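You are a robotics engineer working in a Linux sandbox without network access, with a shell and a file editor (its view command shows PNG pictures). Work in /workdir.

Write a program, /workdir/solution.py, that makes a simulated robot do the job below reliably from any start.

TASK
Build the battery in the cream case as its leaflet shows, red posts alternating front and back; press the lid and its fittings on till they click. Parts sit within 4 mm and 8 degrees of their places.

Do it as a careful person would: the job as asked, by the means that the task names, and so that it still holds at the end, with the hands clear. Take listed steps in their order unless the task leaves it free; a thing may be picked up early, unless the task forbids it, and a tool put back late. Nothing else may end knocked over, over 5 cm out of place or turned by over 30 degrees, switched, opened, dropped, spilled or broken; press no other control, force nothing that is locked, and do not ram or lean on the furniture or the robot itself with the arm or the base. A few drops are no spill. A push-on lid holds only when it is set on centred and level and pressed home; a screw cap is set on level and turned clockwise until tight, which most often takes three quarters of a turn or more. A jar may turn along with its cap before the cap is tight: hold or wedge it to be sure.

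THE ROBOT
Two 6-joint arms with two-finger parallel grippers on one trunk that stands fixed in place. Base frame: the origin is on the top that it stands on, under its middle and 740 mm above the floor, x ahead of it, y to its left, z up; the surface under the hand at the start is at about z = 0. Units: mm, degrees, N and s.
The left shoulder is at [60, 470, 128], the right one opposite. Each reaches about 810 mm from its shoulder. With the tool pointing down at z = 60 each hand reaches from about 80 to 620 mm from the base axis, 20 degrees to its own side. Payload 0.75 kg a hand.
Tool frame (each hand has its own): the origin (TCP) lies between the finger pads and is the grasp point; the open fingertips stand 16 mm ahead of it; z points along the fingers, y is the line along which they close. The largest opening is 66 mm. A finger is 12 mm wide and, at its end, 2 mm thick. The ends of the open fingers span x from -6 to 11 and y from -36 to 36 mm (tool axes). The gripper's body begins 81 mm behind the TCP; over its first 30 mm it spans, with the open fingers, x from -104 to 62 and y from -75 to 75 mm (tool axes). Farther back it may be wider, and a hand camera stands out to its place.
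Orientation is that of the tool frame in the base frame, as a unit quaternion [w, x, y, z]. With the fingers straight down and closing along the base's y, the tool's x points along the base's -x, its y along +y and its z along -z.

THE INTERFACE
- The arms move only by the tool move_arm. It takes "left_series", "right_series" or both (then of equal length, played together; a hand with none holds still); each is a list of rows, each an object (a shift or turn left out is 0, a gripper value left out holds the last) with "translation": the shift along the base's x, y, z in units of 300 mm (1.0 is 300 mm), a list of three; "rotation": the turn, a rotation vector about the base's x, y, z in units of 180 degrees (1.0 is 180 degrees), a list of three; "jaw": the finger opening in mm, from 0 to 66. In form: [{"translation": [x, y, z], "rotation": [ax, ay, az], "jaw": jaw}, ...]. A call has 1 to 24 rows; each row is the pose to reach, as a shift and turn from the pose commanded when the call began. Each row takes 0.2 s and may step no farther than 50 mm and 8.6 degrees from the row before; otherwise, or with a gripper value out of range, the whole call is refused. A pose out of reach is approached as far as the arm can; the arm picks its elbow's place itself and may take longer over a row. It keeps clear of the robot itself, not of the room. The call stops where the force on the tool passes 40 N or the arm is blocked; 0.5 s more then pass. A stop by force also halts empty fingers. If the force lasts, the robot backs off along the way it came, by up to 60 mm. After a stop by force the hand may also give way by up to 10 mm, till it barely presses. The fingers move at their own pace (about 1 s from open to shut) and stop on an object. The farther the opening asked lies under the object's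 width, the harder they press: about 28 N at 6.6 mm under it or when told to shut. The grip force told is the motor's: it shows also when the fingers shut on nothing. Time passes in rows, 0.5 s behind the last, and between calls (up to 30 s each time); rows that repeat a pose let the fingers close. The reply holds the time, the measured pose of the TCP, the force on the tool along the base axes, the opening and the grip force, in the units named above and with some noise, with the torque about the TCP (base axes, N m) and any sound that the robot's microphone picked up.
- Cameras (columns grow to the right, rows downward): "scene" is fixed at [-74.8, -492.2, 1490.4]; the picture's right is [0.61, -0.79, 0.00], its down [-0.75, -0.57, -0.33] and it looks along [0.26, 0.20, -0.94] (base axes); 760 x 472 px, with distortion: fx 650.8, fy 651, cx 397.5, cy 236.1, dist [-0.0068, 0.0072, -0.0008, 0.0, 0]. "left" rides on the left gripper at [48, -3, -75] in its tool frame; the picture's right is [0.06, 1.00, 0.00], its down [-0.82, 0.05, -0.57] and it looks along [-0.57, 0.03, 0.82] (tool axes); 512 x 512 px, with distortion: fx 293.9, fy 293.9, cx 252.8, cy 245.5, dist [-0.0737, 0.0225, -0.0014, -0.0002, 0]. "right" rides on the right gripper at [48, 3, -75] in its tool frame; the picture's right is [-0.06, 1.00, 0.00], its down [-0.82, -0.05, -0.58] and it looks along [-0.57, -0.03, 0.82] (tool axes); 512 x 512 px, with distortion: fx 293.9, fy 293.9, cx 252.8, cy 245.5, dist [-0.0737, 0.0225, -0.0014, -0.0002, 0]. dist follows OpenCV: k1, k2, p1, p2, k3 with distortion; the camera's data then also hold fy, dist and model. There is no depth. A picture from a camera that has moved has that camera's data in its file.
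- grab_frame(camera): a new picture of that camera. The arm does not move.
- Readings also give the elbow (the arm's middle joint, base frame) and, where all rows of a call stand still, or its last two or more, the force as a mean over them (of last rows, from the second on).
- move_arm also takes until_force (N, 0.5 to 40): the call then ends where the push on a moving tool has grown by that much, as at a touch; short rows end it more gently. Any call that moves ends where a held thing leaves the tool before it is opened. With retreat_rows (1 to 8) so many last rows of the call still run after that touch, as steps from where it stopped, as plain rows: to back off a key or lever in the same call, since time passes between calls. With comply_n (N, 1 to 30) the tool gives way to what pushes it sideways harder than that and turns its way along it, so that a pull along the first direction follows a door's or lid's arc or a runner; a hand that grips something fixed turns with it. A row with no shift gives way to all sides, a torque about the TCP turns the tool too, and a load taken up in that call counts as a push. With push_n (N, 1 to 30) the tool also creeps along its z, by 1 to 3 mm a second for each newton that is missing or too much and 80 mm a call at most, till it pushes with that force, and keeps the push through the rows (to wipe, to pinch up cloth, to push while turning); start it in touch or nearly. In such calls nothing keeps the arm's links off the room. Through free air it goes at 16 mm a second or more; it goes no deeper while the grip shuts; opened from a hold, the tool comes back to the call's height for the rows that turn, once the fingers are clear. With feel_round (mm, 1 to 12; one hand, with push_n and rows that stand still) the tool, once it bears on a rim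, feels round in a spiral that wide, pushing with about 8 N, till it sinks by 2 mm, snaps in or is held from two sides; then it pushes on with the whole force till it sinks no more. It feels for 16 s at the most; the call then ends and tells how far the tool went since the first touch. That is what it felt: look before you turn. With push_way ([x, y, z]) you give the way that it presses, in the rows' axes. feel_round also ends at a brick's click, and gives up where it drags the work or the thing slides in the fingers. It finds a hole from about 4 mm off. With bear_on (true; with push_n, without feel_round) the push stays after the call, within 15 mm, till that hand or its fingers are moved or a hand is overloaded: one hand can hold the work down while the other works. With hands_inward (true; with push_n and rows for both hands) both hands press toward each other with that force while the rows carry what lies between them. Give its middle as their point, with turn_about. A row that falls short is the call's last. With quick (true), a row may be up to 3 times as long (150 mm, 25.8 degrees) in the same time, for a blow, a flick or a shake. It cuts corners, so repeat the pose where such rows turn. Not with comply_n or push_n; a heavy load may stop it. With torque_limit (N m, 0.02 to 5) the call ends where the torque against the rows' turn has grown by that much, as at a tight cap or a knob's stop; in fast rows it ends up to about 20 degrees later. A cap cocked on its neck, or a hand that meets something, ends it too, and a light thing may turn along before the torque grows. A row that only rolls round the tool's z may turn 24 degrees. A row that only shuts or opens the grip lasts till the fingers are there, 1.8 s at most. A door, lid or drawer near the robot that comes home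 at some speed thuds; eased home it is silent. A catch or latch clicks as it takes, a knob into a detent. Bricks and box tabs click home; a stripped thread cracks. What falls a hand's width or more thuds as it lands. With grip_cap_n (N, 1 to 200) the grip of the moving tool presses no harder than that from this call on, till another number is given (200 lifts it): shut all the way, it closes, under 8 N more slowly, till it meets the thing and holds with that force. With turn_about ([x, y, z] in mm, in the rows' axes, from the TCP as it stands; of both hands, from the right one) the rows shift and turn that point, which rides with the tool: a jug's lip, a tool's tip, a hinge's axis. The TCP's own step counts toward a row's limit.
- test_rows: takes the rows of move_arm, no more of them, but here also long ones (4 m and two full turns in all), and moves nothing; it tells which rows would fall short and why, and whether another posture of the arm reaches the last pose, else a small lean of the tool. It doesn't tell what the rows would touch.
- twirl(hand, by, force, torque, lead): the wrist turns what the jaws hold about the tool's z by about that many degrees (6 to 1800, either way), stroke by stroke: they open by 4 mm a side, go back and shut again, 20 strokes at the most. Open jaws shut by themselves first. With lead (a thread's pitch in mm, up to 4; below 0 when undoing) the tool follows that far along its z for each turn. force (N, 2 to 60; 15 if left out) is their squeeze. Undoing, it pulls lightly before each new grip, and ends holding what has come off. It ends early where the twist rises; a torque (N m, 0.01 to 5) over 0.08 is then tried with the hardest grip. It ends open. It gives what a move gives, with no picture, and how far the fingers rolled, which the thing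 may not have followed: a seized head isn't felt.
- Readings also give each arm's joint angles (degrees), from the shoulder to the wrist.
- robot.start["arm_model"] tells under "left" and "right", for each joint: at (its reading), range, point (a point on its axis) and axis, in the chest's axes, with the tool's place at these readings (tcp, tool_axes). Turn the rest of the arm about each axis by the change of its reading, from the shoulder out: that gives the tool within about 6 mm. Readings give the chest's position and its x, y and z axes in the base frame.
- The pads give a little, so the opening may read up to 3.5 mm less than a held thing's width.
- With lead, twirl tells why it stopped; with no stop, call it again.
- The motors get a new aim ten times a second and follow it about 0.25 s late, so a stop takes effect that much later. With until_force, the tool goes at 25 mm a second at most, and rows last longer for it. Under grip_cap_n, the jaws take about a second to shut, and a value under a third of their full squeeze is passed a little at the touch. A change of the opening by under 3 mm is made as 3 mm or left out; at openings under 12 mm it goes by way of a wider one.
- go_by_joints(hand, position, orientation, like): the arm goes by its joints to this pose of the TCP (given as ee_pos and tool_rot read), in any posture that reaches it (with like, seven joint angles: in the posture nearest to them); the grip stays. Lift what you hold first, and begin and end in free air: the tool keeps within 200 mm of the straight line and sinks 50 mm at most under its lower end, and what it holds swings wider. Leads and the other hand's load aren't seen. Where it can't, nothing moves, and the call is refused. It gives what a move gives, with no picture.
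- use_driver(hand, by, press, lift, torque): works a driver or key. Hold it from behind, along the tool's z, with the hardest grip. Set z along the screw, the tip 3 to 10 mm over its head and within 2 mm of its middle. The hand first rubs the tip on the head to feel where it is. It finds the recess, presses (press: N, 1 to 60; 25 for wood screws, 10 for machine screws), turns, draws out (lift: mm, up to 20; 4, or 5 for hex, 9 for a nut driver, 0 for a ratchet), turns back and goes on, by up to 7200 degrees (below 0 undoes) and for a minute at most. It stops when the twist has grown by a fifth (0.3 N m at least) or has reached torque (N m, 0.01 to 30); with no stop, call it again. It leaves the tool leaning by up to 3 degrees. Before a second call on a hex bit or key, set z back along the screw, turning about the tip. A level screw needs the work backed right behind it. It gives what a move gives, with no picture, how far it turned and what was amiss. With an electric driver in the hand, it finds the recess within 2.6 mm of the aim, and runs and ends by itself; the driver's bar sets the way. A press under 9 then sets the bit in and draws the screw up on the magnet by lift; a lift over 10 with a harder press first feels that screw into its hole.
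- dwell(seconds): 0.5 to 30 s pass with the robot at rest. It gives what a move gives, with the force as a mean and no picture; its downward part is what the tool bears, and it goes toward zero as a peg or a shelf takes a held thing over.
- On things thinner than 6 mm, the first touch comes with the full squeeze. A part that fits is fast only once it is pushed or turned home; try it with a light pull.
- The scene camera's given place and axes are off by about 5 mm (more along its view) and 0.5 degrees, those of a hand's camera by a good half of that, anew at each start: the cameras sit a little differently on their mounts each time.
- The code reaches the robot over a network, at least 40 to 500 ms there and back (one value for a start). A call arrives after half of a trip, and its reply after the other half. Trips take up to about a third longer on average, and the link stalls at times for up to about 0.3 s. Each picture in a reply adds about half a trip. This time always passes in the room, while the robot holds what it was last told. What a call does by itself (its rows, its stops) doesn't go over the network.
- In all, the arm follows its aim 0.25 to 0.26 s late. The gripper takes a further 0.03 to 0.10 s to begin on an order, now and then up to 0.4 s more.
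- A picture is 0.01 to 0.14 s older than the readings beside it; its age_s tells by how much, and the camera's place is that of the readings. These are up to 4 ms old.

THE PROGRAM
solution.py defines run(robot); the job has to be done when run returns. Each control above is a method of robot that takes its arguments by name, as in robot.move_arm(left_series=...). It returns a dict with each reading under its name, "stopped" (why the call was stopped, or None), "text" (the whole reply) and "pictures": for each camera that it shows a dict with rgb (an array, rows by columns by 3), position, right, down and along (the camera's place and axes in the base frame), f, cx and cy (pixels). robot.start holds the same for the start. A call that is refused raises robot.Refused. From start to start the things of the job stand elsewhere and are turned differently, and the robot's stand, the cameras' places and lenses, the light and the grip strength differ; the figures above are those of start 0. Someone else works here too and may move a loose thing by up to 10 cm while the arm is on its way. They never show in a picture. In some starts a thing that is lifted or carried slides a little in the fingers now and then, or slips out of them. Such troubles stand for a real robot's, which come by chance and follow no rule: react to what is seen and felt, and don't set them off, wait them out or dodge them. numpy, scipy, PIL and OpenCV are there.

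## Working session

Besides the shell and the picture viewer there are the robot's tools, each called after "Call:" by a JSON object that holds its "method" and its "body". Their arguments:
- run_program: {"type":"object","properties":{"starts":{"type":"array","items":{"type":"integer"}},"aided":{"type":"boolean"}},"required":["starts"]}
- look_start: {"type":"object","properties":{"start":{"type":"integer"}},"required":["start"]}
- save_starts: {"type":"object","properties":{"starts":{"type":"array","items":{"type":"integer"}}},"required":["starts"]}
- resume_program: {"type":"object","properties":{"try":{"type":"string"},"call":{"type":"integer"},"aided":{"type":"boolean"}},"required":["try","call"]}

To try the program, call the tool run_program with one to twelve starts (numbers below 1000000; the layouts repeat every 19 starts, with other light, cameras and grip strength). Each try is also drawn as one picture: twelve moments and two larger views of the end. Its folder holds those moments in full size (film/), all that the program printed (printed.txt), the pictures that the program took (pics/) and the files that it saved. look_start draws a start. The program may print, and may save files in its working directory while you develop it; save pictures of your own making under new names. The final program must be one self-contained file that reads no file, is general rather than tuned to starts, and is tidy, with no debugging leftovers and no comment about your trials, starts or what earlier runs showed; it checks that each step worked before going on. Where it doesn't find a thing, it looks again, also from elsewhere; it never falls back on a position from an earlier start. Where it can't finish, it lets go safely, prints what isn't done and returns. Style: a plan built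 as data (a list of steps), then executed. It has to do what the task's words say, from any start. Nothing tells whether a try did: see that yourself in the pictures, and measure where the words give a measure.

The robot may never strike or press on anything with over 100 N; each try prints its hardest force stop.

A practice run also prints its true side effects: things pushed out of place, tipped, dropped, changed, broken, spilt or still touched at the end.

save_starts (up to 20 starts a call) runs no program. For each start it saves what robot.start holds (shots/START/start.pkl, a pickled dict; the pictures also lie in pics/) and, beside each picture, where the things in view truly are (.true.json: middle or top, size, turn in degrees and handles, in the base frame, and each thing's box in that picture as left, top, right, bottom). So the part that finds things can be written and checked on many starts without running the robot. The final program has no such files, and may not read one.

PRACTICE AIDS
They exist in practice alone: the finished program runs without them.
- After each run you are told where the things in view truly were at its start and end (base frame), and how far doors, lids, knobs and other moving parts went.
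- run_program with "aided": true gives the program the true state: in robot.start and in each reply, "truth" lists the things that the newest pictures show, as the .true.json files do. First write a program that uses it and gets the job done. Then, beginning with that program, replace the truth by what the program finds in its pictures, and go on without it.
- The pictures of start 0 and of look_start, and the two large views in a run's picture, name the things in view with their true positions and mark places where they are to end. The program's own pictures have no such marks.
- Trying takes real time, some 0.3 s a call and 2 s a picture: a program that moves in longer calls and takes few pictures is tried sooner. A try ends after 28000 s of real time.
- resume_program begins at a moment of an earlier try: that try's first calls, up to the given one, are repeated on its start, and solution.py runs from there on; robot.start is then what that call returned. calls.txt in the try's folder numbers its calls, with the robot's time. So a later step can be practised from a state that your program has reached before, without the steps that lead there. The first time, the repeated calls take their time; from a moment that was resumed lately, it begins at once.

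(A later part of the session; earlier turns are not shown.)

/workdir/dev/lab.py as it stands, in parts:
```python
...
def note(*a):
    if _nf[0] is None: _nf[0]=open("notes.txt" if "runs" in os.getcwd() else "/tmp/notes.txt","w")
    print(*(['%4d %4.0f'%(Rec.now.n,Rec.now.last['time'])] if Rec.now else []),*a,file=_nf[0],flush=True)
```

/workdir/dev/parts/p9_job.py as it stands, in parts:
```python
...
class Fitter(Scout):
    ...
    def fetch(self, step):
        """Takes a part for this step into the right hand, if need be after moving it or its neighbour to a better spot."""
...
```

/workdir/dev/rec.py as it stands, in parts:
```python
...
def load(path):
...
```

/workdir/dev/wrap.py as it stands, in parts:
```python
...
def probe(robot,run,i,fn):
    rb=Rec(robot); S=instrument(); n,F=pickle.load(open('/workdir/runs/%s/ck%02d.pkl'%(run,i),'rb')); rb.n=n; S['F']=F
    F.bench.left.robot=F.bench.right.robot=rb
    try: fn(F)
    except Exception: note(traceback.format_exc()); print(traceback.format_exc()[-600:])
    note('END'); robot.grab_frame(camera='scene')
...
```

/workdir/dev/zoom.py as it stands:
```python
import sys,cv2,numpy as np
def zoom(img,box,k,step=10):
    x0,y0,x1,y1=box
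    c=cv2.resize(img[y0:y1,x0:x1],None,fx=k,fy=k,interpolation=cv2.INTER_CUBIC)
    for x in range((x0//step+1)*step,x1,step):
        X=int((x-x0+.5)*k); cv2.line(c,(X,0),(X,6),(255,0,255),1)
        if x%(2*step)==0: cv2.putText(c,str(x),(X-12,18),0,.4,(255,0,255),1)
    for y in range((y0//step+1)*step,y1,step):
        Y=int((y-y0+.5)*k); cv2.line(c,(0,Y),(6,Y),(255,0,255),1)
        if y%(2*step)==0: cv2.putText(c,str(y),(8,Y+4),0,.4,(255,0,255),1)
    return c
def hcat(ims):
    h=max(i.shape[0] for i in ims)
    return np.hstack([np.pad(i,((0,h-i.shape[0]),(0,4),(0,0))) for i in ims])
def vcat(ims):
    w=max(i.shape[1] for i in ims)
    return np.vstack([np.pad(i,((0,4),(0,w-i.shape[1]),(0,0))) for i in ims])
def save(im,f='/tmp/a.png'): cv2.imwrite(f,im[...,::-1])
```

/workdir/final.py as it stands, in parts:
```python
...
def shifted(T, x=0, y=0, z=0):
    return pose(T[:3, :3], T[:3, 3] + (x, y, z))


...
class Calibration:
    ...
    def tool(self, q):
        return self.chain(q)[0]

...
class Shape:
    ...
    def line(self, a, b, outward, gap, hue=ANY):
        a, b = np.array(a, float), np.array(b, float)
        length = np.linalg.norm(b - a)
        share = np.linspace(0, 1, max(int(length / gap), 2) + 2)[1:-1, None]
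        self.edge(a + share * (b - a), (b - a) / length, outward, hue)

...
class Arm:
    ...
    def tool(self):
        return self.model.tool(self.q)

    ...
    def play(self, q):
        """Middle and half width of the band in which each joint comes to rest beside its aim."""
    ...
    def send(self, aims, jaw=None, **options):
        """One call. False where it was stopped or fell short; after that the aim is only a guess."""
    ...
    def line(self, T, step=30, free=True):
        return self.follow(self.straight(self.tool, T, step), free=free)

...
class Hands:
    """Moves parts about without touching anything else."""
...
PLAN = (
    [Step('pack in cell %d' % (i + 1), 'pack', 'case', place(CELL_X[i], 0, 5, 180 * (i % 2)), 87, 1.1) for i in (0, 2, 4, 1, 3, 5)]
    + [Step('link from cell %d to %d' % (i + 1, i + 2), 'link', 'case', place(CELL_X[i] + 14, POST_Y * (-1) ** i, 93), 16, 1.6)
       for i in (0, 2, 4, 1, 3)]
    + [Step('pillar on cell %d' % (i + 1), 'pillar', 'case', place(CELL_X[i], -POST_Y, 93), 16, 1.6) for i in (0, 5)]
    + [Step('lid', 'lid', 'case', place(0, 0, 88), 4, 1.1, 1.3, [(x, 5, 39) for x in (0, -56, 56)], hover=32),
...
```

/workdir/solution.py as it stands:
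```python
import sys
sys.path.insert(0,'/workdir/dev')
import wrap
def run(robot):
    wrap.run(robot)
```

```bash
cd /workdir/dev; cat parts/p9*; cat parts/p5*
```

```text
# ---------------------------------------------------------------- the job

HOVER = 5.5


class Step:
    """One part to fit: its seat on the case or lid, how far it slides in, its play there, and how far above that
    it is lined up. One that clicks rests a little above its seat before, and has spots on its top to press."""

    def __init__(self, name, kind, on, seat, depth, play, rests=0., press_at=(), hover=HOVER):
        self.name, self.kind, self.on, self.seat = name, kind, on, seat
        self.depth, self.play, self.rests, self.press_at, self.hover = depth, play, rests, press_at, hover


PLAN = (
    [Step('pack in cell %d' % (i + 1), 'pack', 'case', place(CELL_X[i], 0, 5, 180 * (i % 2)), 87, 1.1) for i in (0, 2, 4, 1, 3, 5)]
    + [Step('link from cell %d to %d' % (i + 1, i + 2), 'link', 'case', place(CELL_X[i] + 14, POST_Y * (-1) ** i, 93), 16, 1.6)
       for i in (0, 2, 4, 1, 3)]
    + [Step('pillar on cell %d' % (i + 1), 'pillar', 'case', place(CELL_X[i], -POST_Y, 93), 16, 1.6) for i in (0, 5)]
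    + [Step('lid', 'lid', 'case', place(0, 0, 88), 4, 1.1, 1.3, [(x, 5, 39) for x in (0, -56, 56)], hover=32),
       Step('charge eye', 'eye', 'lid', place(14, -26, 29), 8, 1., 5.7, [(0, 0, 20)])]
    + [Step('vent strip at the %s end' % end, 'strip', 'lid', place(x, 9, 31), 8, 1., 1.5, [(x, 0, 20) for x in (0, -26, 26)])
       for end, x in (('+', -42), ('-', 42))]
    + [Step(kind, kind, 'lid', place(x, -POST_Y, 27), 20, 1.2, 3, [(0, 0, 23)]) for kind, x in (('red cap', -70), ('black cap', 70))]
)


class NoPlan(Trouble):
    """There is no way to go on with things as they are known."""


class Fitter(Scout):
    """Carries out the steps of the plan."""

    def __init__(self, bench):
        super().__init__(bench)
        self.clicked = []

    def see_base(self, base, view):
        """Finds the case or the lid anew in a picture that shows only a part of it. True where it was found.
        One that has moved far counts as not found, since it might be taken one cell off."""
        others = self.bench.neighbours(base.T, [view], base)
        fit = refine([view], base.shape, base.T, spread((1.2, 1.2, .5), (.15, .15, .4)), others)
        if fit.count > 25 and fit.score < .62:
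            wider = locate([view], base.shape, base.T, spread((5, 5, .5), (.15, .15, 2.5)), others, good=.65)
            fit = wider if wider.score > fit.score + .05 else fit
        note('  base %.2f %d' % (fit.score, fit.count), tw(inv(base.T) @ fit.T))
        moved, turned = apart(base.T, fit.T)
        if fit.count > 25 and fit.score > .45 and moved + 1.5 * turned < 5:
            self.bench.put(self.bench.case, fit.T @ inv(base.seat) if base.on else fit.T)
            return fit.count > (30 if fit.score > .7 else 60)
        return False

    def fetch(self, step):
        """Takes a part for this step into the right hand, if need be after moving it or its neighbour to a better spot."""
        for _ in range(6):
            self.bench.ground()
            parts = sorted((part for part in self.bench.loose(step.kind) if not part.lost),
                           key=lambda part: len(part.tried) + np.linalg.norm(part.middle - SHOULDER['right']) / 500)
            parts = [part for part in parts if part.middle[2] > 75] or parts
            if not parts:
                raise NoPlan('no %s is to be found' % step.kind)
            for part in parts:
                plan = self.plan_for_seat(part, step)
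                if plan:
                    note('  direct', tw(part.T), round(plan.cost, 1), round(tilt_of(plan.hold)))
                    return self.pick(part, plan)
            remedy = self.plan_remedy(parts, step)
            if remedy is None:
                break
            remedy()
        for part in parts:
            self.bench.lose(part)
        raise NoPlan('no %s can be gripped where it lies' % step.kind)

    def bring(self, arm, step, again):
        """Carries the held part over its seat. Where it hides all of what it goes on, or did not go in before,
        looks at both from beside the case."""
        base, part = self.bench.base(step), self.held
        seatings = self.seatings(arm, part, self.in_hand, arm.width, step)
        if not seatings:
            raise Trouble('the %s cannot be seated as it is held' % part.kind)
        seat = part.seat = seatings[0][1]

        def above(aside=0):
            T = shifted(base.T @ place(y=aside) @ seat @ inv(self.in_hand), z=step.depth + 25)
            return self.raised(arm, T, self.travel_height(part.kind, self.in_hand))
        beside = [aside for aside in (115, -115) if np.isfinite(self.stance(arm, above(aside), arm.width, self.bench.obstacles(part)))]
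        for aside in beside + [0] if again or step.kind == 'lid' else [0] + beside:
            self.travel(arm, above(aside))
            view = arm.look(2)
            self.see_held(arm, view, *(1.5, 2, 0) * bool(aside and again))
            if self.see_base(base, view):
                if aside:
                    self.travel(arm, above())
                return seat
        self.bench.lose(self.bench.case)
        raise Trouble('the case is not where it was')

    def height(self, arm, step, seat):
        """How far the held part is above its seat."""
        return (inv(self.bench.base(step).T @ seat) @ arm.tool @ self.in_hand)[2, 3]

    def line_up(self, arm, step, seat, gap):
        """Brings the held part to that gap above the mouth of its seat, by what the camera shows of both."""
        base, kind = self.bench.base(step), KINDS[step.kind]
        for attempt in range(8):
            view = arm.look(2)
            f1 = self.see_held(arm, view)
            self.see_base(base, view)
            mouth = base.T @ shifted(seat, z=step.depth)
            note('  see %.2f' % f1.score, tw(inv(mouth) @ self.held.T))
            if arm.reply['right_wrist_force'][2] > 25:
                raise Trouble('something is in the way of the %s' % step.kind)
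            if arm.correct(mouth @ inv(self.in_hand), self.in_hand[:3, 3], gap, step.play * (.55 + .06 * attempt),
                           5 if kind.round else .8 * abs(kind.points[:, :2]).max(), gap == step.hover):
                return

    def enter(self, arm, step, seat):
        """Lines the held part up above its seat and lets it in. False where it lands on a rim."""
        if not arm.line(shifted(self.bench.base(step).T @ seat @ inv(self.in_hand), z=step.depth + step.hover + 1.5), 15):
            raise Trouble('something is in the way of the %s' % step.kind)
        for gap in sorted({step.hover, HOVER}, reverse=True):
            self.line_up(arm, step, seat, gap)
        for mm in (6.5 + min(self.height(arm, step, seat) - step.depth, 9), 4):
            arm.sink(self.in_hand[:3, 3], mm)
            self.check_held()
            note('  sunk %.1f' % (step.depth - self.height(arm, step, seat)), arm.reply['right_wrist_force'])
            if step.depth - self.height(arm, step, seat) > min(3.5, step.depth / 6):
                return True
        return False

    def lower(self, arm, step, seat):
        """Lets the part down into its seat. True where it got there, or as near as it does before it clicks."""
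        base = self.bench.base(step)
        for slack in (2.2, 5.5):
            arm.line(shifted(base.T @ seat @ inv(self.in_hand), z=-2), 12, free=False)
            f1 = self.see_held(arm, arm.look(2), 1.5, 1.5)
            note('  lowered %.2f' % f1.score, tw(inv(base.T @ seat) @ self.held.T), arm.reply['right_wrist_force'], arm.reply['stopped'])
            if self.height(arm, step, seat) < step.rests + slack:
                return True
        return False

    def insert(self, arm, step):
        """Brings the held part into its seat and presses it if it is to click; where it sticks, tries a little aside."""
        clicks = arm.clicks
        for attempt, aside in enumerate(((0, 0), (0, 0), (1, 0), (-1, 0), (0, 1), (0, -1))):
            seat = self.bring(arm, step, attempt > 0)
            if self.enter(arm, step, shifted(seat, *np.multiply(aside, step.play))) and self.lower(arm, step, seat):
                if step.press_at and arm.clicks <= clicks:
                    arm.press(self.in_hand[:3, 3])
                if not step.press_at or self.height(arm, step, seat) < step.rests + 1.2:
                    return
            if step.press_at and arm.clicks > clicks:
                return
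            self.rise(arm, step.depth + step.hover + 15)
        raise Trouble('the %s does not go in' % step.kind)

    def press_with_fingertips(self, arm, part, step):
        """Presses a fitting home from above with the shut fingers."""
        obstacles, clicks = self.bench.obstacles(part), arm.clicks
        for spot in step.press_at:
            point = apply(part.T, spot)
            tools = [pose(R, point - R @ TIPS) for R in (pointing(yaw_of(part.T) + yaw, lean) for yaw in range(0, 360, 90) for lean in (0, 12, -12))]
            costs = [self.stance(arm, T, 0, obstacles) + (tilt_of(T) - 180) ** 2 / 400 + .1 * abs(arm.model.joints(T)[5] - arm.q[5]) for T in tools]
            if arm.clicks <= clicks and np.isfinite(min(costs)):
                T = tools[np.argmin(costs)]
                self.travel(arm, self.raised(arm, T, self.travel_height()), 0)
                arm.line(shifted(T, z=step.rests + 6), 15)
                arm.settle(shifted(T, z=step.rests + 6), TIPS)
                arm.line(shifted(T, z=step.rests - 1), 6, free=False)
                arm.press(TIPS)
                self.rise(arm)

    def inspect(self, arm, part, widely=False, again=False):
        """Looks, from here and if need be from elsewhere, where the case has got to, and how the part sits on it.
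        A pack is judged by its red post, from three sides."""
        bench, kind, views, reds, found = self.bench, KINDS[part.kind], [], [], False
        tools = [self.viewpoint(arm, apply(part.T, 2 * kind.middle), 215, pointing(yaw, lean)) for yaw in range(-180, 180, 30) for lean in (-15, 0, 15)]
        tools = sorted((T for T in tools if T is not None), key=lambda T: abs(arm.model.joints(T) - arm.q).max())
        for view in self.looks(arm, tools[:1] + tools[5::6][:2]):
            views.append(view)
            found |= self.see_base(bench.lid if bench.lid.on else bench.case, view)
            doubt = spread((1.2, 1.2, 1.5), (.7, .7, .01 if kind.round else 1.5))
            fit = locate(views, part.shape, part.T, doubt * (1 + 3 * widely), bench.neighbours(part.T, views, part), searches=2 * widely)
            reds.append(red_share(view, self.mats[arm.hand], part.T))
            note('  inspect %.2f %d %.2f' % (fit.score, fit.count, reds[-1]), tw(inv(part.T) @ fit.T))
            if part.kind == 'pack':
                fit.score = np.median(reds)
            elif found and fit.score > .42:
                break
        if not views:
            raise Trouble('the %s cannot be looked at' % part.kind)
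        if found or again:
            return fit
        bench.lose(bench.case)
        self.find_lost(())
        return self.inspect(arm, part, widely, True)

    def may_have_dropped_in(self, part, step):
        """Whether a part left the fingers over its seat; a small one, close over it."""
        if part.seat is None:
            return False
        x, y, z = (part.T - self.bench.base(step).T @ part.seat)[:3, 3]
        return np.hypot(x, y) < 25 and (z < step.depth + 12 or not KINDS[part.kind].small)

    def fit(self, step):
        """Fits one part, and checks it by eye and, if it is to click, by ear."""
        bench, arm, base = self.bench, self.bench.right, self.bench.base(step)
        self.fetch(step)
        part, clicks, doubt = self.held, arm.clicks, None
        part.seat = None
        try:
            self.insert(arm, step)
            self.release(arm, min(arm.width + 9, 62))
        except Slipped as error:
            if not self.may_have_dropped_in(part, step):
                raise
            doubt = error
            self.rise(arm)
        part.on = base
        bench.put(base, base.T)
        try:
            seen = self.inspect(arm, part).score > ({'pack': .26, 'link': .6}.get(part.kind, .36) if doubt else .26)
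            if step.press_at and arm.clicks <= clicks and (seen or not doubt):
                self.press_with_fingertips(arm, part, step)
                fit = self.inspect(arm, part, arm.clicks <= clicks)
                seen, part.T = fit.score > .4, fit.T if arm.clicks <= clicks else part.T
        except self.faults:
            seen = not doubt
        if not (arm.clicks > clicks if step.press_at else seen):
            part.on, part.lost = None, not seen
            raise doubt or Trouble('the %s does not sit home' % step.kind)
        self.clicked += [(part, step)] * bool(step.press_at)

    def secure(self):
        """Where a catch was heard to let go again, presses each fitting once more. True where all are home."""
        arm = self.bench.right
        for part, step in self.clicked:
            if arm.clicks + self.bench.left.clicks < len(self.clicked):
                self.press_with_fingertips(arm, part, step)
        return arm.clicks + self.bench.left.clicks >= len(self.clicked)

    def recover(self, step, afresh):
        """Frees the hands, presses home what has come loose and finds what has gone astray; afresh, it looks
        over the whole bench."""
        if self.held:
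            self.put_back()
        for arm in (self.bench.right, self.bench.left):
            self.rise(arm)
        self.secure()
        if afresh:
            self.look_round()
        self.find_lost([step.kind])

    def carry_out(self, step):
        troubles = []
        while len(troubles) < 12 and sum(isinstance(trouble, NoPlan) for trouble in troubles) < 3:
            try:
                if troubles:
                    self.recover(step, isinstance(troubles[-1], NoPlan))
                return self.fit(step)
            except self.faults as error:
                troubles.append(error)
                print('Setback with the %s: %s.' % (step.name, error))
                note('TROUBLE', step.name, error)
        raise Trouble(troubles[-1])

    def clear_hands(self):
        for action in [self.put_back] * bool(self.held) + [lambda: self.park(self.bench.right), lambda: self.park(self.bench.left)]:
            try:
                action()
            except self.faults as error:
                print('While clearing the hands:', error)


def run(robot):
    fitter, steps = Fitter(Bench(robot, [step.kind for step in PLAN])), list(PLAN)
    try:
        fitter.prepare()
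        fitter.find_lost()
        while steps:
            fitter.carry_out(steps[0])
            steps.pop(0)
        print('The battery is built.' if fitter.secure() else 'Not done: a fitting has come loose again.')
    except fitter.faults as error:
        print('Stopped: %s. Not done: %s.' % (error, ', '.join(step.name for step in steps) or 'pressing a loose fitting home'))
    fitter.clear_hands()


# ---------------------------------------------------------------- grips and the room they need

UPRIGHT = np.eye(4)
PADS, TIPS = np.array([2.7, 0, 11]), np.array([2.7, 0, 16])


class Grip:
    """A way to hold a part: the turns of the hand, the place of the pads' middle, the fingertips' lowest height,
    the width held and how much wider the fingers open for it. The hand may lean along the part, roll across
    it and slide along it. All this is given for the part as it rests."""

    def __init__(self, yaws, pads, tips, width, extra, lean=40, rolls=(0,), slides=(0,), rest=UPRIGHT):
        self.width, self.opening, self.holds = width, min(width + extra, 66), []
        for lean, roll, slide, yaw in itertools.product(range(-lean, lean + 1, 10), rolls, slides, yaws):
            R = pointing(yaw, lean) @ rx(np.radians(roll))
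            reach = (pads[2] - tips - abs(R[2, :2]) @ (5.75, self.opening / 2 + 2)) / -R[2, 2]
            if reach > 2:
                cost = (lean / 20) ** 2 + abs(roll) / 7 + abs(slide) / 15
                self.holds.append((inv(rest) @ pose(R, np.add(pads, (slide, 0, 0)) - R @ (2.7, 0, 16 - reach)), cost))


class Kind:
    """A sort of part: its shape and colours, the turns that leave it alike, how it is held, a red mark that
    tells its ends apart, the poses other than standing in which it may come to rest (a small part is stood up by
    way of the first), and the moves that leave it looking much alike."""

    def __init__(self, shape, colours, turns, grips, spare_grips=(), load=0., mark=None, falls=(), twins=()):
        self.shape, self.colours, self.turns, self.mark, self.load = shape, colours, turns, mark, load
        self.grips, self.spare_grips, self.falls, self.twins = list(grips), list(spare_grips), list(falls), list(twins)
        self.points = shape.edge_points(np.array([0, 0, 1e3]))[::4, :3]
        self.middle = np.array([0, 0, self.points[:, 2].max() / 2])
        self.span = np.linalg.norm(self.points, axis=1).max()
        self.round, self.small = len(turns) > 2, self.span < 50

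    def body(self, margin):
        """Points on the part, each with the room it is to keep."""
        return np.c_[self.points, np.full(len(self.points), margin)]

    def lowest(self, T):
        return apply(T, self.points)[:, 2].min()


def lying(axis, degrees, height, middle):
    """A part turned over, with a point of its upright axis at a height above the table."""
    R = axis(np.radians(degrees))
    return pose(R, (0, 0, height) - R @ (0, 0, middle))


def round_kind(shape, colours, width, height, pads, tips, slide=-7):
    turns, side, flip = range(0, 360, 30), lying(ry, 90, width / 2, height / 2), lying(rx, 180, height, 0)
    spare = [*(Grip(turns, (0, 0, z), z - 7, width, 9, 50) for z in {pads, min(pads, 16)}),
             Grip((0, 180), (pads - height / 2, 0, width / 2), 1.8, width, 13, 50, slides=(0, slide), rest=side),
             Grip(turns, (0, 0, height - pads), 2.5, width, 9, 50, rest=flip)]
    return Kind(shape, colours, turns, [Grip(turns, (0, 0, pads), tips, width, 13)], spare, falls=[side, flip], twins=[flip])


def towing_grip(sides, yaws, leans, width, extra):
    """A grip from the side round a pack's posts, or round one of them."""
    grip = Grip((), (), 0, width, extra)
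    for side, yaw, lean, way in itertools.product(sides, yaws, leans, (-1, 1)):
        R, z = pointing(yaw, way * lean), 97 if side else np.interp(lean, (75, 120), (87, 99))
        grip.holds.append((pose(R, (0, side * POST_Y, z) - R @ PADS), abs(side) + abs(R[1, 2]) + ((lean - 80) / 30) ** 2))
    return grip


TOWING = [towing_grip((0,), (0, 180), range(45, 121, 15), 58, 8), towing_grip((-1, 1), range(0, 360, 20), (55, 75, 92), 8, 16)]
METAL = ('lead', 'dark')
ON_EDGE = lying(rx, 90, 8.5, 5)
STRIP_FALLS = [lying(ry, 90, 39, 10), lying(rx, 90, 9, 10), lying(rx, -90, 9, 10), lying(rx, 180, 10, 10)]
KINDS = {
    'case': Kind(case_shape(), METAL + ('cream', 'blue', 'red'), (0,), [], twins=[place(x) for x in (-28, 28, -56, 56)]),
    'lid': Kind(lid_shape(), ('blue', 'dark', 'red'), (0,), [Grip((0, 180), (-4, 9, 34.5), 29.5, 26, 12, 20)],
                load=.4, mark=(-70, -POST_Y - 11.5, 27)),
    'pack': Kind(pack_shape(), METAL + ('red', 'cream'), (0,), [Grip((0, 180), (0, 0, 85), 79.5, 58, 8, 20)],
                 [*(Grip((0, 180), (0, 0, 60), 49, 23, extra, 50, slides=(-24, 0, 24), rest=place(yaw=90)) for extra in (22, 9)),
                  Grip((0, 180), (0, 0, 85), 78, 58, 8)],
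                 load=1., mark=(0, -POST_Y, 81),
                 falls=[lying(axis, side * tilt, height, 52) for side in (-1, 1)
                        for axis, tilt, height in ((ry, 90, 13), (ry, 79, 24), (ry, 58, 38), (ry, 30, 51), (rx, 90, 37))]),
    'strip': Kind(strip_shape(), ('yellow',), (0, 180), [Grip((0, 180), (0, 0, 16.3), 11.5, 18, 13)],
                  [Grip((0, 180), (0, 0, 15), 9, 18, 9, slides=(-25, 0, 25)),
                   Grip((0, 180), (0, 0, 14), 2.5, 21, 9, 20, (-28, 28), (-25, 0, 25)),
                   *(Grip((0, 180), (-28, 0, 9), 2, width, 13, 50, rest=rest) for width, rest in zip((20, 20, 18), STRIP_FALLS[1:]))],
                  falls=STRIP_FALLS),
    'link': Kind(link_shape(), METAL, (0, 180), [Grip((0, 180), (0, 0, 7), 2.5, 17, 13)],
                 [Grip((90, 270), (0, 0, 7), 2.5, 46, 11), Grip((0, 180), (0, 0, 7.5), 2.5, 17, 8, slides=(-14, 0, 14)),
                  Grip((0, 180), (0, 0, 9), 2, 18, 8, 20, (-14, 14), (-14, 0, 14)), Grip((0, 180), (0, 0, 10), 5, 10, 13, 20, rest=ON_EDGE),
                  Grip((90, 270), (0, -3.5, 8.5), 2.3, 46, 11, 50, rest=ON_EDGE)],
                 falls=[ON_EDGE], twins=[ON_EDGE]),
    'pillar': round_kind(pillar_shape(), METAL, 15, 40, 29, 21),
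    'eye': round_kind(eye_shape(), ('green',), 16.6, 20, 13, 9, -2.4),
    'red cap': round_kind(cap_shape((.35, -.67, -.65), 11.8), ('red',), 24, 23, 16, 9),
    'black cap': round_kind(cap_shape(-BRIGHT, 12), METAL, 24, 23, 16, 9),
}

# The gripper's rail, motor, cameras and wrist as boxes in the tool's frame.
HAND_BODY = [((-18, -75, -100), (20, 75, -70)), ((-35, -40, -105), (35, 40, -90)), ((42, -9, -95), (62, 9, -73)),
             ((-112, -25, -140), (-60, 25, -93)), ((-40, -30, -215), (25, 30, -105))]


@functools.lru_cache(64)
def hand_points(width):
    """Points on the gripper, each with the room it is to keep."""
    points = []
    for z in (16, 11, 6, 0, -8, -17, -27, -38, -50, -62):
        x0, x1, y0, y1 = (np.interp(-z, -np.array(FINGER)[:, 0], column) for column in np.array(FINGER)[:, 1:].T)
        points += [(x, side * (width / 2 + y), z, np.interp(-z, (-16, 20), (1, 3)))
                   for side in (-1, 1) for x in np.linspace(x0, x1, 3 if z > -20 else 4) for y in (y0, y1)]
    for low, high in HAND_BODY:
        axes = [np.linspace(a, b, int((b - a) / 22) + 2) for a, b in zip(low, high)]
        grid = np.stack(np.meshgrid(*axes), -1).reshape(-1, 3)
        points += [(*p, 7) for p in grid[((grid == low) | (grid == high)).any(1)]]
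    return np.array(points)


OPEN_HAND = hand_points(66)
RAIL = np.array([(x, y, z) for x in (-18, 20) for y in range(-75, 76, 15) for z in (-100, -70)])


def from_trunk(T):
    """How far the fingers and their rail keep from where the robot surely would not let them go, round its
    shoulders and its mast and from 32 mm above the table on. Up to 24 mm from there it may refuse too."""
    fingers = [(2.7, y, 16 - max(32 - apply(T, TIPS)[2], 0)) for y in (-18, 18)]
    points = apply(T, np.vstack([RAIL, fingers]))[:, :2]
    return min(np.hypot(*(points - (x, y)).T).min() - radius for x, y, radius in ((60, -470, 103), (60, 470, 103), (0, 0, 62)))


def room(points, T, obstacles):
    """What is left at each point, moved by T, of the room it is to keep; 20 mm count as plenty."""
    world = apply(T, points[:, :3])
    low, high = world.min(0) - 30, world.max(0) + 30
    left = np.full(len(points), 20.)
    for shape, where, span in obstacles:
        if (where[:3, 3] > low - span).all() and (where[:3, 3] < high + span).all():
            near = np.linalg.norm(world - where[:3, 3], axis=1) < span + 30
            if near.any():
                left[near] = np.minimum(left[near], shape.distance(apply(inv(where), world[near])) - points[near, 3])
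    return left


def strain(arm, T):
    """0 for an easy posture, growing toward the ends of the joints' ranges, and infinite beyond them."""
    q = arm.model.joints(T)
    spare = np.degrees(np.minimum(q - LOWEST, HIGHEST - q))
    if spare.min() < 0 or arm.elbow_room(q) < 5 or apart(arm.model.tool(q), T)[0] > 1:
        return np.inf
    return ((1 - spare / (10, 10, 25, 10, 15, 12)).clip(0) ** 2).sum() * 3


def tipped(T, tilt=0., lift=14.):
    """The pose of a fallen pack once it has been tipped up over its lower edge to that tilt, and lifted."""
    side = np.sign(T[2, 0])
    R, edge = rz(np.arctan2(-T[0, 1], T[1, 1])) @ ry(-side * np.radians(tilt)), (-11.5 * side, 0, 0)
    return pose(R, apply(T, edge) - R @ edge + (0, 0, lift - 36 * abs(T[2, 1])))


def backed(T, gap):
    """The pose drawn back from what it grips: as nearly straight up as the fingers' faces and the trunk allow."""
    up = (0, 0, 1) - T[2, 1] * T[:3, 1]
    way = max((way / way[2] for way in (up, up - T[:3, 2], up - 4 * T[:3, 2]) if way is up or way[2] > .5 * np.linalg.norm(way)),
              key=lambda way: min(from_trunk(shifted(T, *35 * way)), 24))
    return shifted(T, *gap * way)
```

```bash
cd /workdir/dev; cat s186.py; cat s187.py; cat wrap.py; python3 s186.py 056_start186 366 400
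```

```text
from lab import *
run,a,b=sys.argv[1],int(sys.argv[2]),int(sys.argv[3])
L=load('/workdir/runs/'+run+'/log.pkl')
for i,(n,k,r) in enumerate(L):
    if a<=i<=b and n in('move_arm','go_by_joints') and ('left_series' in k or k.get('hand')=='left'):
        s=k.get('left_series',[{'translation':[0,0,0]}])
        print(i,'%.1f'%r['time'],n[:4],len(s),(np.array(s[-1]['translation'])*300).round(),np.round(r['left_ee_pos']),r['left_wrist_force'],np.round(r['left_joint angles'],1)[[0,1,3,4,5,6]],r['left_width'],(r['stopped'] or '')[:10]+(r['stopped'] or '')[22:75])
from lab import *
def torques(r,hand):
    class A: pass
    q=backward(hand,read_pose(r,hand)); T=pose(p=SHOULDER[hand]); out=[]; tcp=forward(hand,q)[:3,3]
    for j in range(6):
        T=T@pose(p=BONES[j]); ax=T[:3,AXES[j]]
        out.append(ax@(np.cross((tcp-T[:3,3])/1000,r[hand+'_wrist_force'])+r[hand+'_moment'])); T=T@pose(HINGES[j](q[j]))
    return np.array(out),np.degrees(q)
if __name__=='__main__':
  run,a,b=sys.argv[1],int(sys.argv[2]),int(sys.argv[3])
  L=load('/workdir/runs/'+run+'/log.pkl')
  for i,(n,k,r) in enumerate(L):
    if a<=i<=b and n in('move_arm',) and ('left_series' in k or k.get('hand')=='left') and not r['stopped']:
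        t,q=torques(r,'left'); print(i,q.round(1),t.round(1),r['left_width'],'r_tcp %.0f'%np.hypot(*(r['left_ee_pos']-SHOULDER['left'])[:2]), 'reach' if 'out of reach' in r['text'] else '')
"""dev wrapper: records, checkpoints"""
import lab,pickle,time,traceback,os,numpy as np
from lab import Rec,note,tw
def instrument():
    S={}
    import signal
    def boom(*a): raise Exception('cpu guard')
    try: signal.signal(signal.SIGPROF,boom); signal.setitimer(signal.ITIMER_PROF,1200)
    except Exception as e: note('no timer',e)
    look=lab.Arm.look; vf=open('views.pkl','wb')
    def look2(self,margin=4):
        v=look(self,margin); F=S.get('F')
        parts=[(p.kind,p.T,p.lost,p.on is not None,p is F.held) for p in F.bench.parts] if F else []
        if F and F.held: parts=[(k,F.plan.arm.tool@F.in_hand if h else T,l,o,h) for k,T,l,o,h in parts]
        pickle.dump((Rec.now.n,self.hand,v.T,self.model.eye,self.width,margin,parts),vf); vf.flush(); return v
    lab.Arm.look=look2
    init=lab.Fitter.__init__
    def init2(self,b): init(self,b); S['F']=self
    lab.Fitter.__init__=init2
    co=lab.Fitter.carry_out
    def co2(self,step,*a,**k):
        i=lab.PLAN.index(step); S['F']=self
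        pickle.dump((Rec.now.n,self),open('ck%02d.pkl'%i,'wb'))
        note('STEP',i,step.name,'cpu %.0f'%time.process_time()); return co(self,step,*a,**k)
    lab.Fitter.carry_out=co2
    return S
def run(robot):
    rb=Rec(robot); S=instrument()
    try: lab.run(rb)
    except Exception: note(traceback.format_exc()); print(traceback.format_exc()[-600:])
    note('END cpu %.0f'%time.process_time())
    if 'F' in S: pickle.dump((rb.n,S['F']),open('ckend.pkl','wb'))
    robot.grab_frame(camera='scene')
def resume(robot,run,i,last=99):
    rb=Rec(robot); S=instrument(); n,F=pickle.load(open('/workdir/runs/%s/ck%02d.pkl'%(run,i),'rb')); rb.n=n; S['F']=F
    F.bench.left.robot=F.bench.right.robot=rb
    F.bench.__dict__.setdefault("strays",[])
    try:
        for step in lab.PLAN[i:last+1]: F.carry_out(step)
    except Exception: note(traceback.format_exc()); print(traceback.format_exc()[-600:])
    note('END cpu %.0f'%time.process_time()); pickle.dump((rb.n,F),open('ckend.pkl','wb')); robot.grab_frame(camera='scene')
def drops(robot,kinds=('link','pillar','eye','strip','red cap','black cap','lid')):
    """lets go of each kind once, on purpose, to practise the recovery"""
    todo=list(kinds); rng=np.random.default_rng(int(abs(robot.start['right_ee_pos'][0])*10))
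    rise=lab.Hands.rise; pick=lab.Hands.pick; S={'on':False}
    def pick2(self,part,plan):
        S['on']=part.kind in todo and lab.tilt_of(part.T)<10 and len(part.tried)==0
        try: return pick(self,part,plan)
        finally: S['on']=False
    def rise2(self,arm,straight=35):
        if S['on'] and self.held:
            S['on']=False; todo.remove(self.held.kind); h=rng.uniform(45,130); note('DROP',self.held.kind,round(h))
            up=lab.shifted(arm.tool,z=35); arm.follow(arm.straight(arm.tool,up,15)+arm.straight(up,self.raised(arm,up,up[2,3]+h-35)))
            w=arm.width; arm.follow(arm.straight(arm.tool,self.raised(arm,lab.shifted(arm.tool,*rng.uniform(-25,25,2)),arm.tool[2,3]+70),20),66); arm.jaws(0); self.check_held()
        return rise(self,arm,straight)
    co=lab.Fitter.carry_out
    def co2(self,step):
        try: return co(self,step)
        except lab.Trouble as e:
            note('TROUBLE GAVE UP',step.name,e)
            if step.kind in ('pack','lid'): raise
            if self.held: self.put_back()
            P=self.bench.loose(step.kind); self.bench.parts.remove(max(P,key=lambda p:(p.lost,len(p.tried))))
    lab.Hands.pick=pick2; lab.Hands.rise=rise2; lab.Fitter.carry_out=co2; Rec.calls=3000; Rec.wall=6000
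    run(robot)
def probe(robot,run,i,fn):
    rb=Rec(robot); S=instrument(); n,F=pickle.load(open('/workdir/runs/%s/ck%02d.pkl'%(run,i),'rb')); rb.n=n; S['F']=F
    F.bench.left.robot=F.bench.right.robot=rb
    try: fn(F)
    except Exception: note(traceback.format_exc()); print(traceback.format_exc()[-600:])
    note('END'); robot.grab_frame(camera='scene')
def over(robot,steps,last=99,start=None):
    """lets go of the part of each of these steps once, over the case"""
    todo=list(steps); rng=np.random.default_rng(int(abs(robot.start['right_ee_pos'][0])*10)+len(steps)); bring=lab.Fitter.bring; travel=lab.Hands.travel; S={'on':False}
    def bring2(self,arm,step,again):
        S['on']=lab.PLAN.index(step) in todo; S['i']=lab.PLAN.index(step)
        try: return bring(self,arm,step,again)
        finally: S['on']=False
    def travel2(self,arm,T,jaw=None):
        if not S['on'] or not self.bench.is_by_case(T[:3,3],5): return travel(self,arm,T,jaw)
        S['on']=False; todo.remove(S['i']); follow=arm.follow
        def follow2(path,jaw=None,free=True):
            del arm.follow
            k=rng.choice([i for i,q in enumerate(path) if self.bench.is_by_case(arm.model.tool(q)[:3,3],12)]); j=max(k-1,0); note('DROP',self.held.kind,k,len(path))
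            if j: follow(path[:j])
            follow(path[j:k+1],min(arm.width+12,66)); arm.send([arm.aim]*2); arm.jaws(0); return False
        arm.follow=follow2
        return travel(self,arm,T,jaw)
    co=lab.Fitter.carry_out
    def co2(self,step):
        if lab.PLAN.index(step)>last: raise lab.Trouble('enough')
        return co(self,step)
    lab.Fitter.bring=bring2; lab.Hands.travel=travel2; lab.Fitter.carry_out=co2; Rec.calls=2200; Rec.wall=5000
    resume(robot,*start) if start else run(robot)
def both(robot,steps,kinds):
    global run
    real=run; run=lambda robot:None
    over(robot,steps); run=real; drops(robot,kinds)
def bypost(robot,run,i):
    """regrips a pack by one post on purpose, to practise setting it down so"""
    rise=lab.Hands.rise; S={'on':True}
    def rise2(self,arm,straight=35):
        if S['on'] and self.held:
            S['on']=False; arm.jaws(45); d=lab.apply(self.held.T,(0,22,96))-lab.apply(arm.tool,lab.PADS); T=lab.shifted(arm.tool,*d)
            arm.line(lab.shifted(arm.tool,z=d[2])); arm.line(T); arm.settle(T,lab.PADS); arm.jaws(0); arm.line(lab.shifted(T,-20,20,50)); note('BYPOST',arm.width); arm.look()
        return rise(self,arm,straight)
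    lab.Hands.rise=rise2; resume(robot,run,i,i)
368 529.9 move 21 [ 197. -284. -105.] [493. 123. 187.] [-7.9, 9.8, -2.2] [ 51.   31.6  60.  -37.2  78.7 -96.2] 45.0 
369 530.9 move 1 [ -0. -19.  -8.] [492. 103. 178.] [-8.7, 9.6, -1.9] [  52.8   33.9   58.7  -39.2   77.3 -100.4] 45.0 
372 533.1 move 4 [ 37. -28. -75.] [529.  75. 104.] [-10.1, 12.0, -1.1] [ 51.6  48.   47.4 -39.6  74.4 -99.3] 45.0 
374 535.0 move 3 [ -4.  -1. -22.] [528.  76.  86.] [1.6, -1.6, 3.0] [ 51.6  48.2  50.3 -40.1  72.  -97. ] 45.0 
375 536.0 move 1 [1. 1. 0.] [528.  76.  86.] [-0.5, 0.1, 2.5] [ 51.6  48.3  50.3 -40.1  72.  -97. ] 45.0 
376 537.0 move 1 [ 0.  0. -0.] [527.  77.  82.] [-10.3, 12.4, -1.4] [ 51.6  48.6  50.3 -40.   72.3 -97.2] 45.0 
377 538.1 move 2 [ -0.  -0. -20.] [528.  77.  66.] [0.6, -0.8, 3.3] [ 51.6  49.   52.6 -40.8  69.6 -95.1] 45.0 
378 539.1 move 1 [-0. -2. -2.] [527.  76.  61.] [-5.4, 6.0, 0.9] [ 51.7  49.5  52.6 -40.8  69.6 -95.1] 45.0 
379 540.3 move 2 [ 1. -0. 16.] [527.  76.  62.] [-1.4, 2.2, -4.5] [ 51.7  49.5  52.5 -40.8  69.5 -95.3] 45.0 
380 541.2 move 1 [ 0. -0.  4.] [528.  76.  63.] [0.9, -0.1, -4.7] [ 51.7  49.5  52.3 -40.8  69.7 -95.3] 45.0 
381 542.1 move 1 [0. 0. 3.] [528.  76.  63.] [4.4, -5.3, -6.1] [ 51.7  49.5  52.3 -40.8  69.7 -95.3] 45.0 
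383 544.1 move 2 [0. 0. 0.] [527.  76.  64.] [0.2, 0.5, -1.2] [ 51.7  49.5  52.2 -40.6  70.  -95.3] 23.0 
384 546.2 move 21 [-43.  36. 179.] [526.  77.  91.] [3.5, -3.8, -1.5] [ 51.7  49.   47.4 -39.   75.4 -99.4] 23.0 stopped in hand): the force on the tool passed its limit at 40 
385 548.2 move 21 [-41.  33. 176.] [526.  75. 109.] [1.8, -2.1, -0.5] [  51.8   48.9   44.3  -38.6   77.8 -101.6] 23.0 stopped in hand): the force on the tool passed its limit at 40 
386 550.3 move 21 [-42.  34. 150.] [526.  76. 117.] [2.0, -2.1, -1.3] [  51.8   48.7   43.2  -38.6   78.8 -102. ] 23.0 stopped in hand): the force on the tool passed its limit at 40 
387 552.5 move 21 [-41.  32. 151.] [525.  74. 125.] [-2.4, 3.0, -3.0] [  52.    48.5   42.1  -38.7   79.5 -102.4] 23.0 stopped in hand): the force on the tool passed its limit at 40 
388 554.3 move 21 [-39.  31. 154.] [525.  74. 122.] [-1.7, 2.6, -1.6] [  52.    48.4   42.8  -38.8   79.1 -102.1] 23.0 stopped in hand): the force on the tool passed its limit at 40 
389 557.8 move 21 [-32.  23. 261.] [526.  66. 183.] [1.7, -2.1, -1.8] [  52.4   48.2   32.1  -38.4   84.5 -106. ] 23.0 stopped int hand): the force on the tool passed its limit at 40
390 560.0 move 21 [-34.  23. 199.] [530.  62. 201.] [2.5, -3.8, -1.1] [  52.4   48.    29.9  -38.6   83.7 -105.1] 23.0 stopped in hand): the force on the tool passed its limit at 40 
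391 560.9 go_b 1 [0 0 0] [529.  62. 188.] [0.6, -0.5, -1.2] [  52.4   48.6   30.8  -38.1   83.7 -104.8] 23.0 
392 562.7 move 21 [-49.  56.  43.] [525.  64. 173.] [-10.9, 15.4, -9.2] [  52.4   48.5   33.2  -37.8   83.7 -104.8] 23.0 stopped in hand): the force on the tool passed its limit at 40 
393 566.7 move 21 [ -4.   5. 126.] [526.  66. 225.] [0.0, 1.2, -4.3] [  52.4   54.2   12.4  -38.1   93.6 -112.7] 23.0 
394 567.8 go_b 1 [0 0 0] [526.  66. 225.] [2.1, -1.1, -7.4] [  52.4   54.2   12.5  -38.1   93.5 -112.8] 23.0 
395 572.9 move 21 [-23.  24.   1.] [504.  90. 223.] [14.9, -19.4, 0.7] [  52.8   38.    43.1  -38.5   84.5 -105.8] 23.0 
396 575.8 move 11 [-21.  23. -14.] [482. 115. 213.] [11.8, -15.2, -1.8] [  52.9   29.3   59.5  -38.6   79.8 -102.4] 23.0 
398 579.7 move 13 [  53.  -45. -123.] [528.  74. 102.] [-9.7, 12.9, -5.6] [ 51.8  48.2  47.4 -39.6  74.4 -99.2] 23.0 
399 581.0 move 3 [ -3.   1. -28.] [528.  74.  79.] [-0.8, 2.3, -2.4] [ 51.8  49.2  49.8 -40.2  72.1 -97. ] 23.0 
```

```bash
cd /workdir/dev; cat lab.py | head -80; cat build.py; python3 - <<'E'
from lab import *
L=load('/workdir/runs/056_start186/log.pkl')
for i in (384,385,386,389,392): print(i,L[i][2]['stopped'],'\n   ',L[i][2]['text'][:600].replace('\n',' | '))
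E
```

```text
import os,sys; os.environ['OPENBLAS_NUM_THREADS']='1'
sys.path.insert(0,'/workdir/dev')
import glob as _g, pickle, time
for _f in sorted(_g.glob('/workdir/dev/parts/p*.py')): exec(compile(open(_f).read(),_f,'exec'))
np.set_printoptions(precision=2,suppress=True,linewidth=170)
from rec import Rec,load
from zoom import *
def known(arm,s):
    c,W=pickle.load(open('/workdir/dev/g5.pkl','rb'))[s,arm.hand]; arm.model.adopt(c.x.copy()); return W
def draw(view,items,k=2,pad=15,crop=True,others=()):
    O=[outline(view,sh,T,[o for o in list(items)+list(others) if o[1] is not T]) for sh,T in items]; uv=np.vstack([o[1] for o in O])
    rgb=view.rgb.clip(0,255).astype(np.uint8)
    if len(uv)==0: return rgb
    lo=np.maximum(uv.min(0)-pad,0).astype(int) if crop else np.zeros(2,int); hi=np.minimum(uv.max(0)+pad,view.size).astype(int) if crop else view.size
    im=cv2.resize(rgb[lo[1]:hi[1],lo[0]:hi[0]],None,fx=k,fy=k,interpolation=cv2.INTER_CUBIC)
    for P,uv,n,hue in O:
        if len(P)==0: continue
        off,w=nearest_steps(view,uv,n,hue,1)
        for u,o,ww in zip(uv,off,w):
            p=((u-lo+.5)*k-.5)*16; cv2.circle(im,(int(p[0]),int(p[1])),16,(0,255,0) if ww>0 and abs(o)<1 else (255,0,255),-1,cv2.LINE_AA,4)
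    return im
def tw(T): v=untwist(T); return np.r_[v[:3],np.degrees(v[3:])]
def logviews(path,s,h='right'):
    L=load(path); m=Calibration(h,L[0][2]); c,W=pickle.load(open('/workdir/dev/g5.pkl','rb'))[s,h]; m.adopt(c.x); out=[]; last=L[0][2]
    for n,k,r in L:
        if 'time' in r: last=r
        if n=='grab_frame' and k['camera']==h:
            p=r['pictures'][h]; q=backward(h,camera_pose(p)@inv(m.mount)); v=View(p,m.tool(q)@m.eye); v.mask_fingers(m.eye,last[h+'_width'],4); v.q=q; v.tool=m.tool(q); v.truth=r.get('truth'); out.append(v)
    return out,W,m
_nf=[None]
def note(*a):
    if _nf[0] is None: _nf[0]=open("notes.txt" if "runs" in os.getcwd() else "/tmp/notes.txt","w")
    print(*(['%4d %4.0f'%(Rec.now.n,Rec.now.last['time'])] if Rec.now else []),*a,file=_nf[0],flush=True)
"""build.py [dev]: writes /workdir/solution.py (final form), or the dev wrapper"""
import sys,glob,re,ast
if len(sys.argv)>1 and sys.argv[1]=='dev':
    open('/workdir/solution.py','w').write("import sys\nsys.path.insert(0,'/workdir/dev')\nimport wrap\ndef run(robot):\n    "+(sys.argv[2] if len(sys.argv)>2 else 'wrap.run(robot)')+"\n"); sys.exit()
src=''.join(open(f).read() for f in sorted(glob.glob('/workdir/dev/parts/p*.py')))
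out=[l for l in src.split('\n') if not re.match(r'\s*note\(',l) and not l.rstrip().endswith('#dev')]
src='\n'.join(out).replace('f1 = ','')
ast.parse(src); assert not re.search(r'(?<![.\w])note\(',src.replace('def note(','')) and 'tw(' not in src
open('/workdir/final.py','w').write(src)
if len(sys.argv)==1: open('/workdir/solution.py','w').write(src)
print(len(out),'lines')
import subprocess; subprocess.run([sys.executable,'/workdir/dev/lint.py'])
384 stopped in row 7 (left hand): the force on the tool passed its limit at 40 N (the readings are from after the stop); the commanded pose is now the measured one 
    time: 546.2 | left_ee_pos: [525.6, 76.8, 91.4] | left_tool_rot: [-0.071, 0.926, 0.176, 0.327] | left_wrist_force: [3.5, -3.8, -1.5] | left_moment: [0.2, 0.09, 0.12] | left_width: 23.0 | left_gripper_force: 33.1 | left_joint angles: [51.7, 49.0, 0.0, 47.4, -39.0, 75.4, -99.4] | left_elbow: [224.8, 261.7, 279.9] | right_ee_pos: [331.3, -396.4, 268.3] | right_tool_rot: [0.003, -0.111, 0.994, 0.005] | right_wrist_force: [1.8, 0.7, 1.4] | right_moment: [-0.06, 0.02, 0.0] | right_width: 65.7 | right_gripper_force: 0.0 | right_joint angles: [14.8, -14.7, 0.0, 98.0, 0.5, 96.2, 2.1] | right_elbow: [42.0, -475.1, 433.2] | left joints al
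385 stopped in row 7 (left hand): the force on the tool passed its limit at 40 N (the readings are from after the stop); the commanded pose is now the measured one 
    time: 548.2 | left_ee_pos: [526.0, 75.3, 108.6] | left_tool_rot: [-0.071, 0.926, 0.174, 0.328] | left_wrist_force: [1.8, -2.1, -0.5] | left_moment: [0.13, 0.11, 0.07] | left_width: 23.0 | left_gripper_force: 33.2 | left_joint angles: [51.8, 48.9, 0.0, 44.3, -38.6, 77.8, -101.6] | left_elbow: [223.8, 262.2, 279.9] | right_ee_pos: [331.3, -396.4, 268.3] | right_tool_rot: [0.003, -0.111, 0.994, 0.005] | right_wrist_force: [1.9, 0.8, 0.9] | right_moment: [-0.08, 0.05, -0.04] | right_width: 65.7 | right_gripper_force: 0.0 | right_joint angles: [14.8, -14.7, 0.0, 98.0, 0.5, 96.2, 2.1] | right_elbow: [42.0, -475.1, 433.2] | left join
386 stopped in row 7 (left hand): the force on the tool passed its limit at 40 N (the readings are from after the stop); the commanded pose is now the measured one 
    time: 550.3 | left_ee_pos: [526.1, 75.9, 117.3] | left_tool_rot: [-0.07, 0.925, 0.177, 0.33] | left_wrist_force: [2.0, -2.1, -1.3] | left_moment: [0.14, 0.12, 0.13] | left_width: 23.0 | left_gripper_force: 33.1 | left_joint angles: [51.8, 48.7, 0.0, 43.2, -38.6, 78.8, -102.0] | left_elbow: [224.0, 262.1, 281.0] | right_ee_pos: [331.3, -396.4, 268.3] | right_tool_rot: [0.003, -0.111, 0.994, 0.005] | right_wrist_force: [2.1, -0.1, 1.1] | right_moment: [-0.1, 0.04, -0.01] | right_width: 65.7 | right_gripper_force: 0.0 | right_joint angles: [14.8, -14.7, 0.0, 98.0, 0.5, 96.2, 2.1] | right_elbow: [42.0, -475.1, 433.2] | left joints
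389 stopped in row 14 (left hand): the force on the tool passed its limit at 40 N (the readings are from after the stop); the commanded pose is now the measured one 
    time: 557.8 | left_ee_pos: [526.2, 66.2, 183.1] | left_tool_rot: [-0.037, 0.918, 0.188, 0.348] | left_wrist_force: [1.7, -2.1, -1.8] | left_moment: [-0.1, -0.1, -0.08] | left_width: 23.0 | left_gripper_force: 33.2 | left_joint angles: [52.4, 48.2, 0.0, 32.1, -38.4, 84.5, -106.0] | left_elbow: [221.0, 261.1, 284.1] | right_ee_pos: [331.3, -396.4, 268.3] | right_tool_rot: [0.003, -0.111, 0.994, 0.006] | right_wrist_force: [1.5, 1.5, 1.9] | right_moment: [-0.1, 0.02, -0.03] | right_width: 65.7 | right_gripper_force: 0.3 | right_joint angles: [14.8, -14.7, 0.0, 98.0, 0.5, 96.2, 2.1] | right_elbow: [42.0, -475.1, 433.2] | left join
392 stopped in row 5 (left hand): the force on the tool passed its limit at 40 N (the readings are from after the stop); the commanded pose is now the measured one 
    time: 562.7 | left_ee_pos: [525.3, 64.3, 173.2] | left_tool_rot: [-0.035, 0.919, 0.191, 0.343] | left_wrist_force: [-10.9, 15.4, -9.2] | left_moment: [-0.13, -0.09, -0.08] | left_width: 23.0 | left_gripper_force: 32.7 | left_joint angles: [52.4, 48.5, 0.0, 33.2, -37.8, 83.7, -104.8] | left_elbow: [221.1, 261.0, 282.0] | right_ee_pos: [331.3, -396.4, 268.3] | right_tool_rot: [0.003, -0.111, 0.994, 0.006] | right_wrist_force: [1.7, 0.0, 1.5] | right_moment: [-0.12, 0.04, -0.05] | right_width: 65.7 | right_gripper_force: 0.1 | right_joint angles: [14.8, -14.7, 0.0, 98.0, 0.5, 96.2, 2.1] | right_elbow: [42.0, -475.1, 433.2] | left
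```

```bash
cd /workdir/dev; cat > x186.py <<'E'
import lab,wrap,numpy as np
from lab import *
class Done(Exception): pass
def log(arm,tag=''):
    r=arm.reply; note(tag,'q',np.degrees(arm.q[1:3]),'aim',np.degrees(arm.aim[1:3]),'F',r[arm.hand+'_wrist_force'],'%.0f'%np.linalg.norm(r[arm.hand+'_wrist_force']),arm.tool[:3,3].round(),(r['stopped'] or '')[:18])
def at_rise(fn):
    def go(F):
        rise=lab.Hands.rise
        def rise2(self,arm,straight=35):
            if self.held: fn(self,arm); raise Done()
            return rise(self,arm,straight)
        lab.Hands.rise=rise2
        try: F.fetch(PLAN[5])
        except Done: pass
    return go
def e1(F,arm):
    log(arm,'gripped'); note('play',np.degrees(arm.play(arm.q)),np.degrees(arm.trim))
    arm.line(shifted(arm.tool,z=35),15); log(arm,'lift')
    for i in range(16):
        ok=arm.send([arm.aim-np.radians([0,.5,0,0,0,0])]); log(arm,'sh')
        if not ok: break
    for i in range(14):
        ok=arm.send([arm.aim+np.radians([0,-.5,.7,0,0,0])]); log(arm,'both')
        if not ok: break
def run(robot,fn,run='056_start186'): wrap.probe(robot,run,5,at_rise(fn))
E
python3 build.py dev "import x186; x186.run(robot,x186.e1)"
```

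```text
(no output)
```

Call:
{"method": "resume_program", "body": {"try": "056_start186", "call": 366, "aided": true}}

```text
start 186: the program ran to its end; ended at 574 s after 47 calls; force stops 0; side effects: nb pack2 is still touched; picture: runs/057_start186/film.png
truly, at the start (base frame, mm): empty battery case middle [289.0, -246.0, 46.0], turned -90.0 degrees; plate pack middle [265.0, 84.0, 60.0], turned -90.0 degrees; plate pack middle [477.0, -39.0, 52.0], turned -21.0 degrees; plate pack middle [557.0, 89.0, 52.0], turned 112.0 degrees; plate pack middle [129.0, -51.0, 52.0], turned -140.0 degrees; plate pack middle [371.0, 22.0, 60.0], turned -90.0 degrees; plate pack middle [304.0, 192.0, 29.0], turned -130.0 degrees; cell link middle [383.0, -472.0, 5.0], turned -91.0 degrees; cell link middle [195.0, -298.0, 5.0], turned 20.0 degrees; cell link middle [218.0, -416.0, 5.0], turned 75.0 degrees; cell link middle [164.0, -191.0, 5.0], turned 154.0 degrees; terminal pillar middle [320.0, -101.0, 20.0], turned 21.0 degrees; terminal pillar middle [63.0, -313.0, 20.0], turned -134.0 degrees; blue battery lid middle [465.0, -263.0, 20.0], turned -89.0 degrees; yellow vent strip middle [471.0, -602.0, 10.0], turned 61.0 degrees; yellow vent strip middle [382.0, -211.0, 10.0], turned 74.0 degrees
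truly, at the end (base frame, mm): empty battery case middle [288.0, -246.0, 46.0], turned -91.0 degrees; plate pack middle [288.0, -288.0, 57.0], turned -90.0 degrees; plate pack middle [288.0, -205.0, 57.0], turned 89.0 degrees; plate pack middle [536.0, 115.0, 181.0], turned 111.0 degrees; plate pack middle [288.0, -176.0, 57.0], turned -91.0 degrees; plate pack middle [288.0, -233.0, 57.0], turned -91.0 degrees; plate pack middle [287.0, -259.0, 57.0], turned 89.0 degrees; cell link middle [383.0, -472.0, 5.0], turned -91.0 degrees; cell link middle [195.0, -298.0, 5.0], turned 20.0 degrees; cell link middle [218.0, -416.0, 5.0], turned 75.0 degrees; cell link middle [164.0, -191.0, 5.0], turned 154.0 degrees; terminal pillar middle [320.0, -101.0, 20.0], turned 21.0 degrees; terminal pillar middle [63.0, -313.0, 20.0], turned -134.0 degrees; blue battery lid middle [465.0, -263.0, 20.0], turned -89.0 degrees; yellow vent strip middle [471.0, -602.0, 10.0], turned 61.0 degrees; yellow vent strip middle [382.0, -211.0, 10.0], turned 74.0 degrees
```

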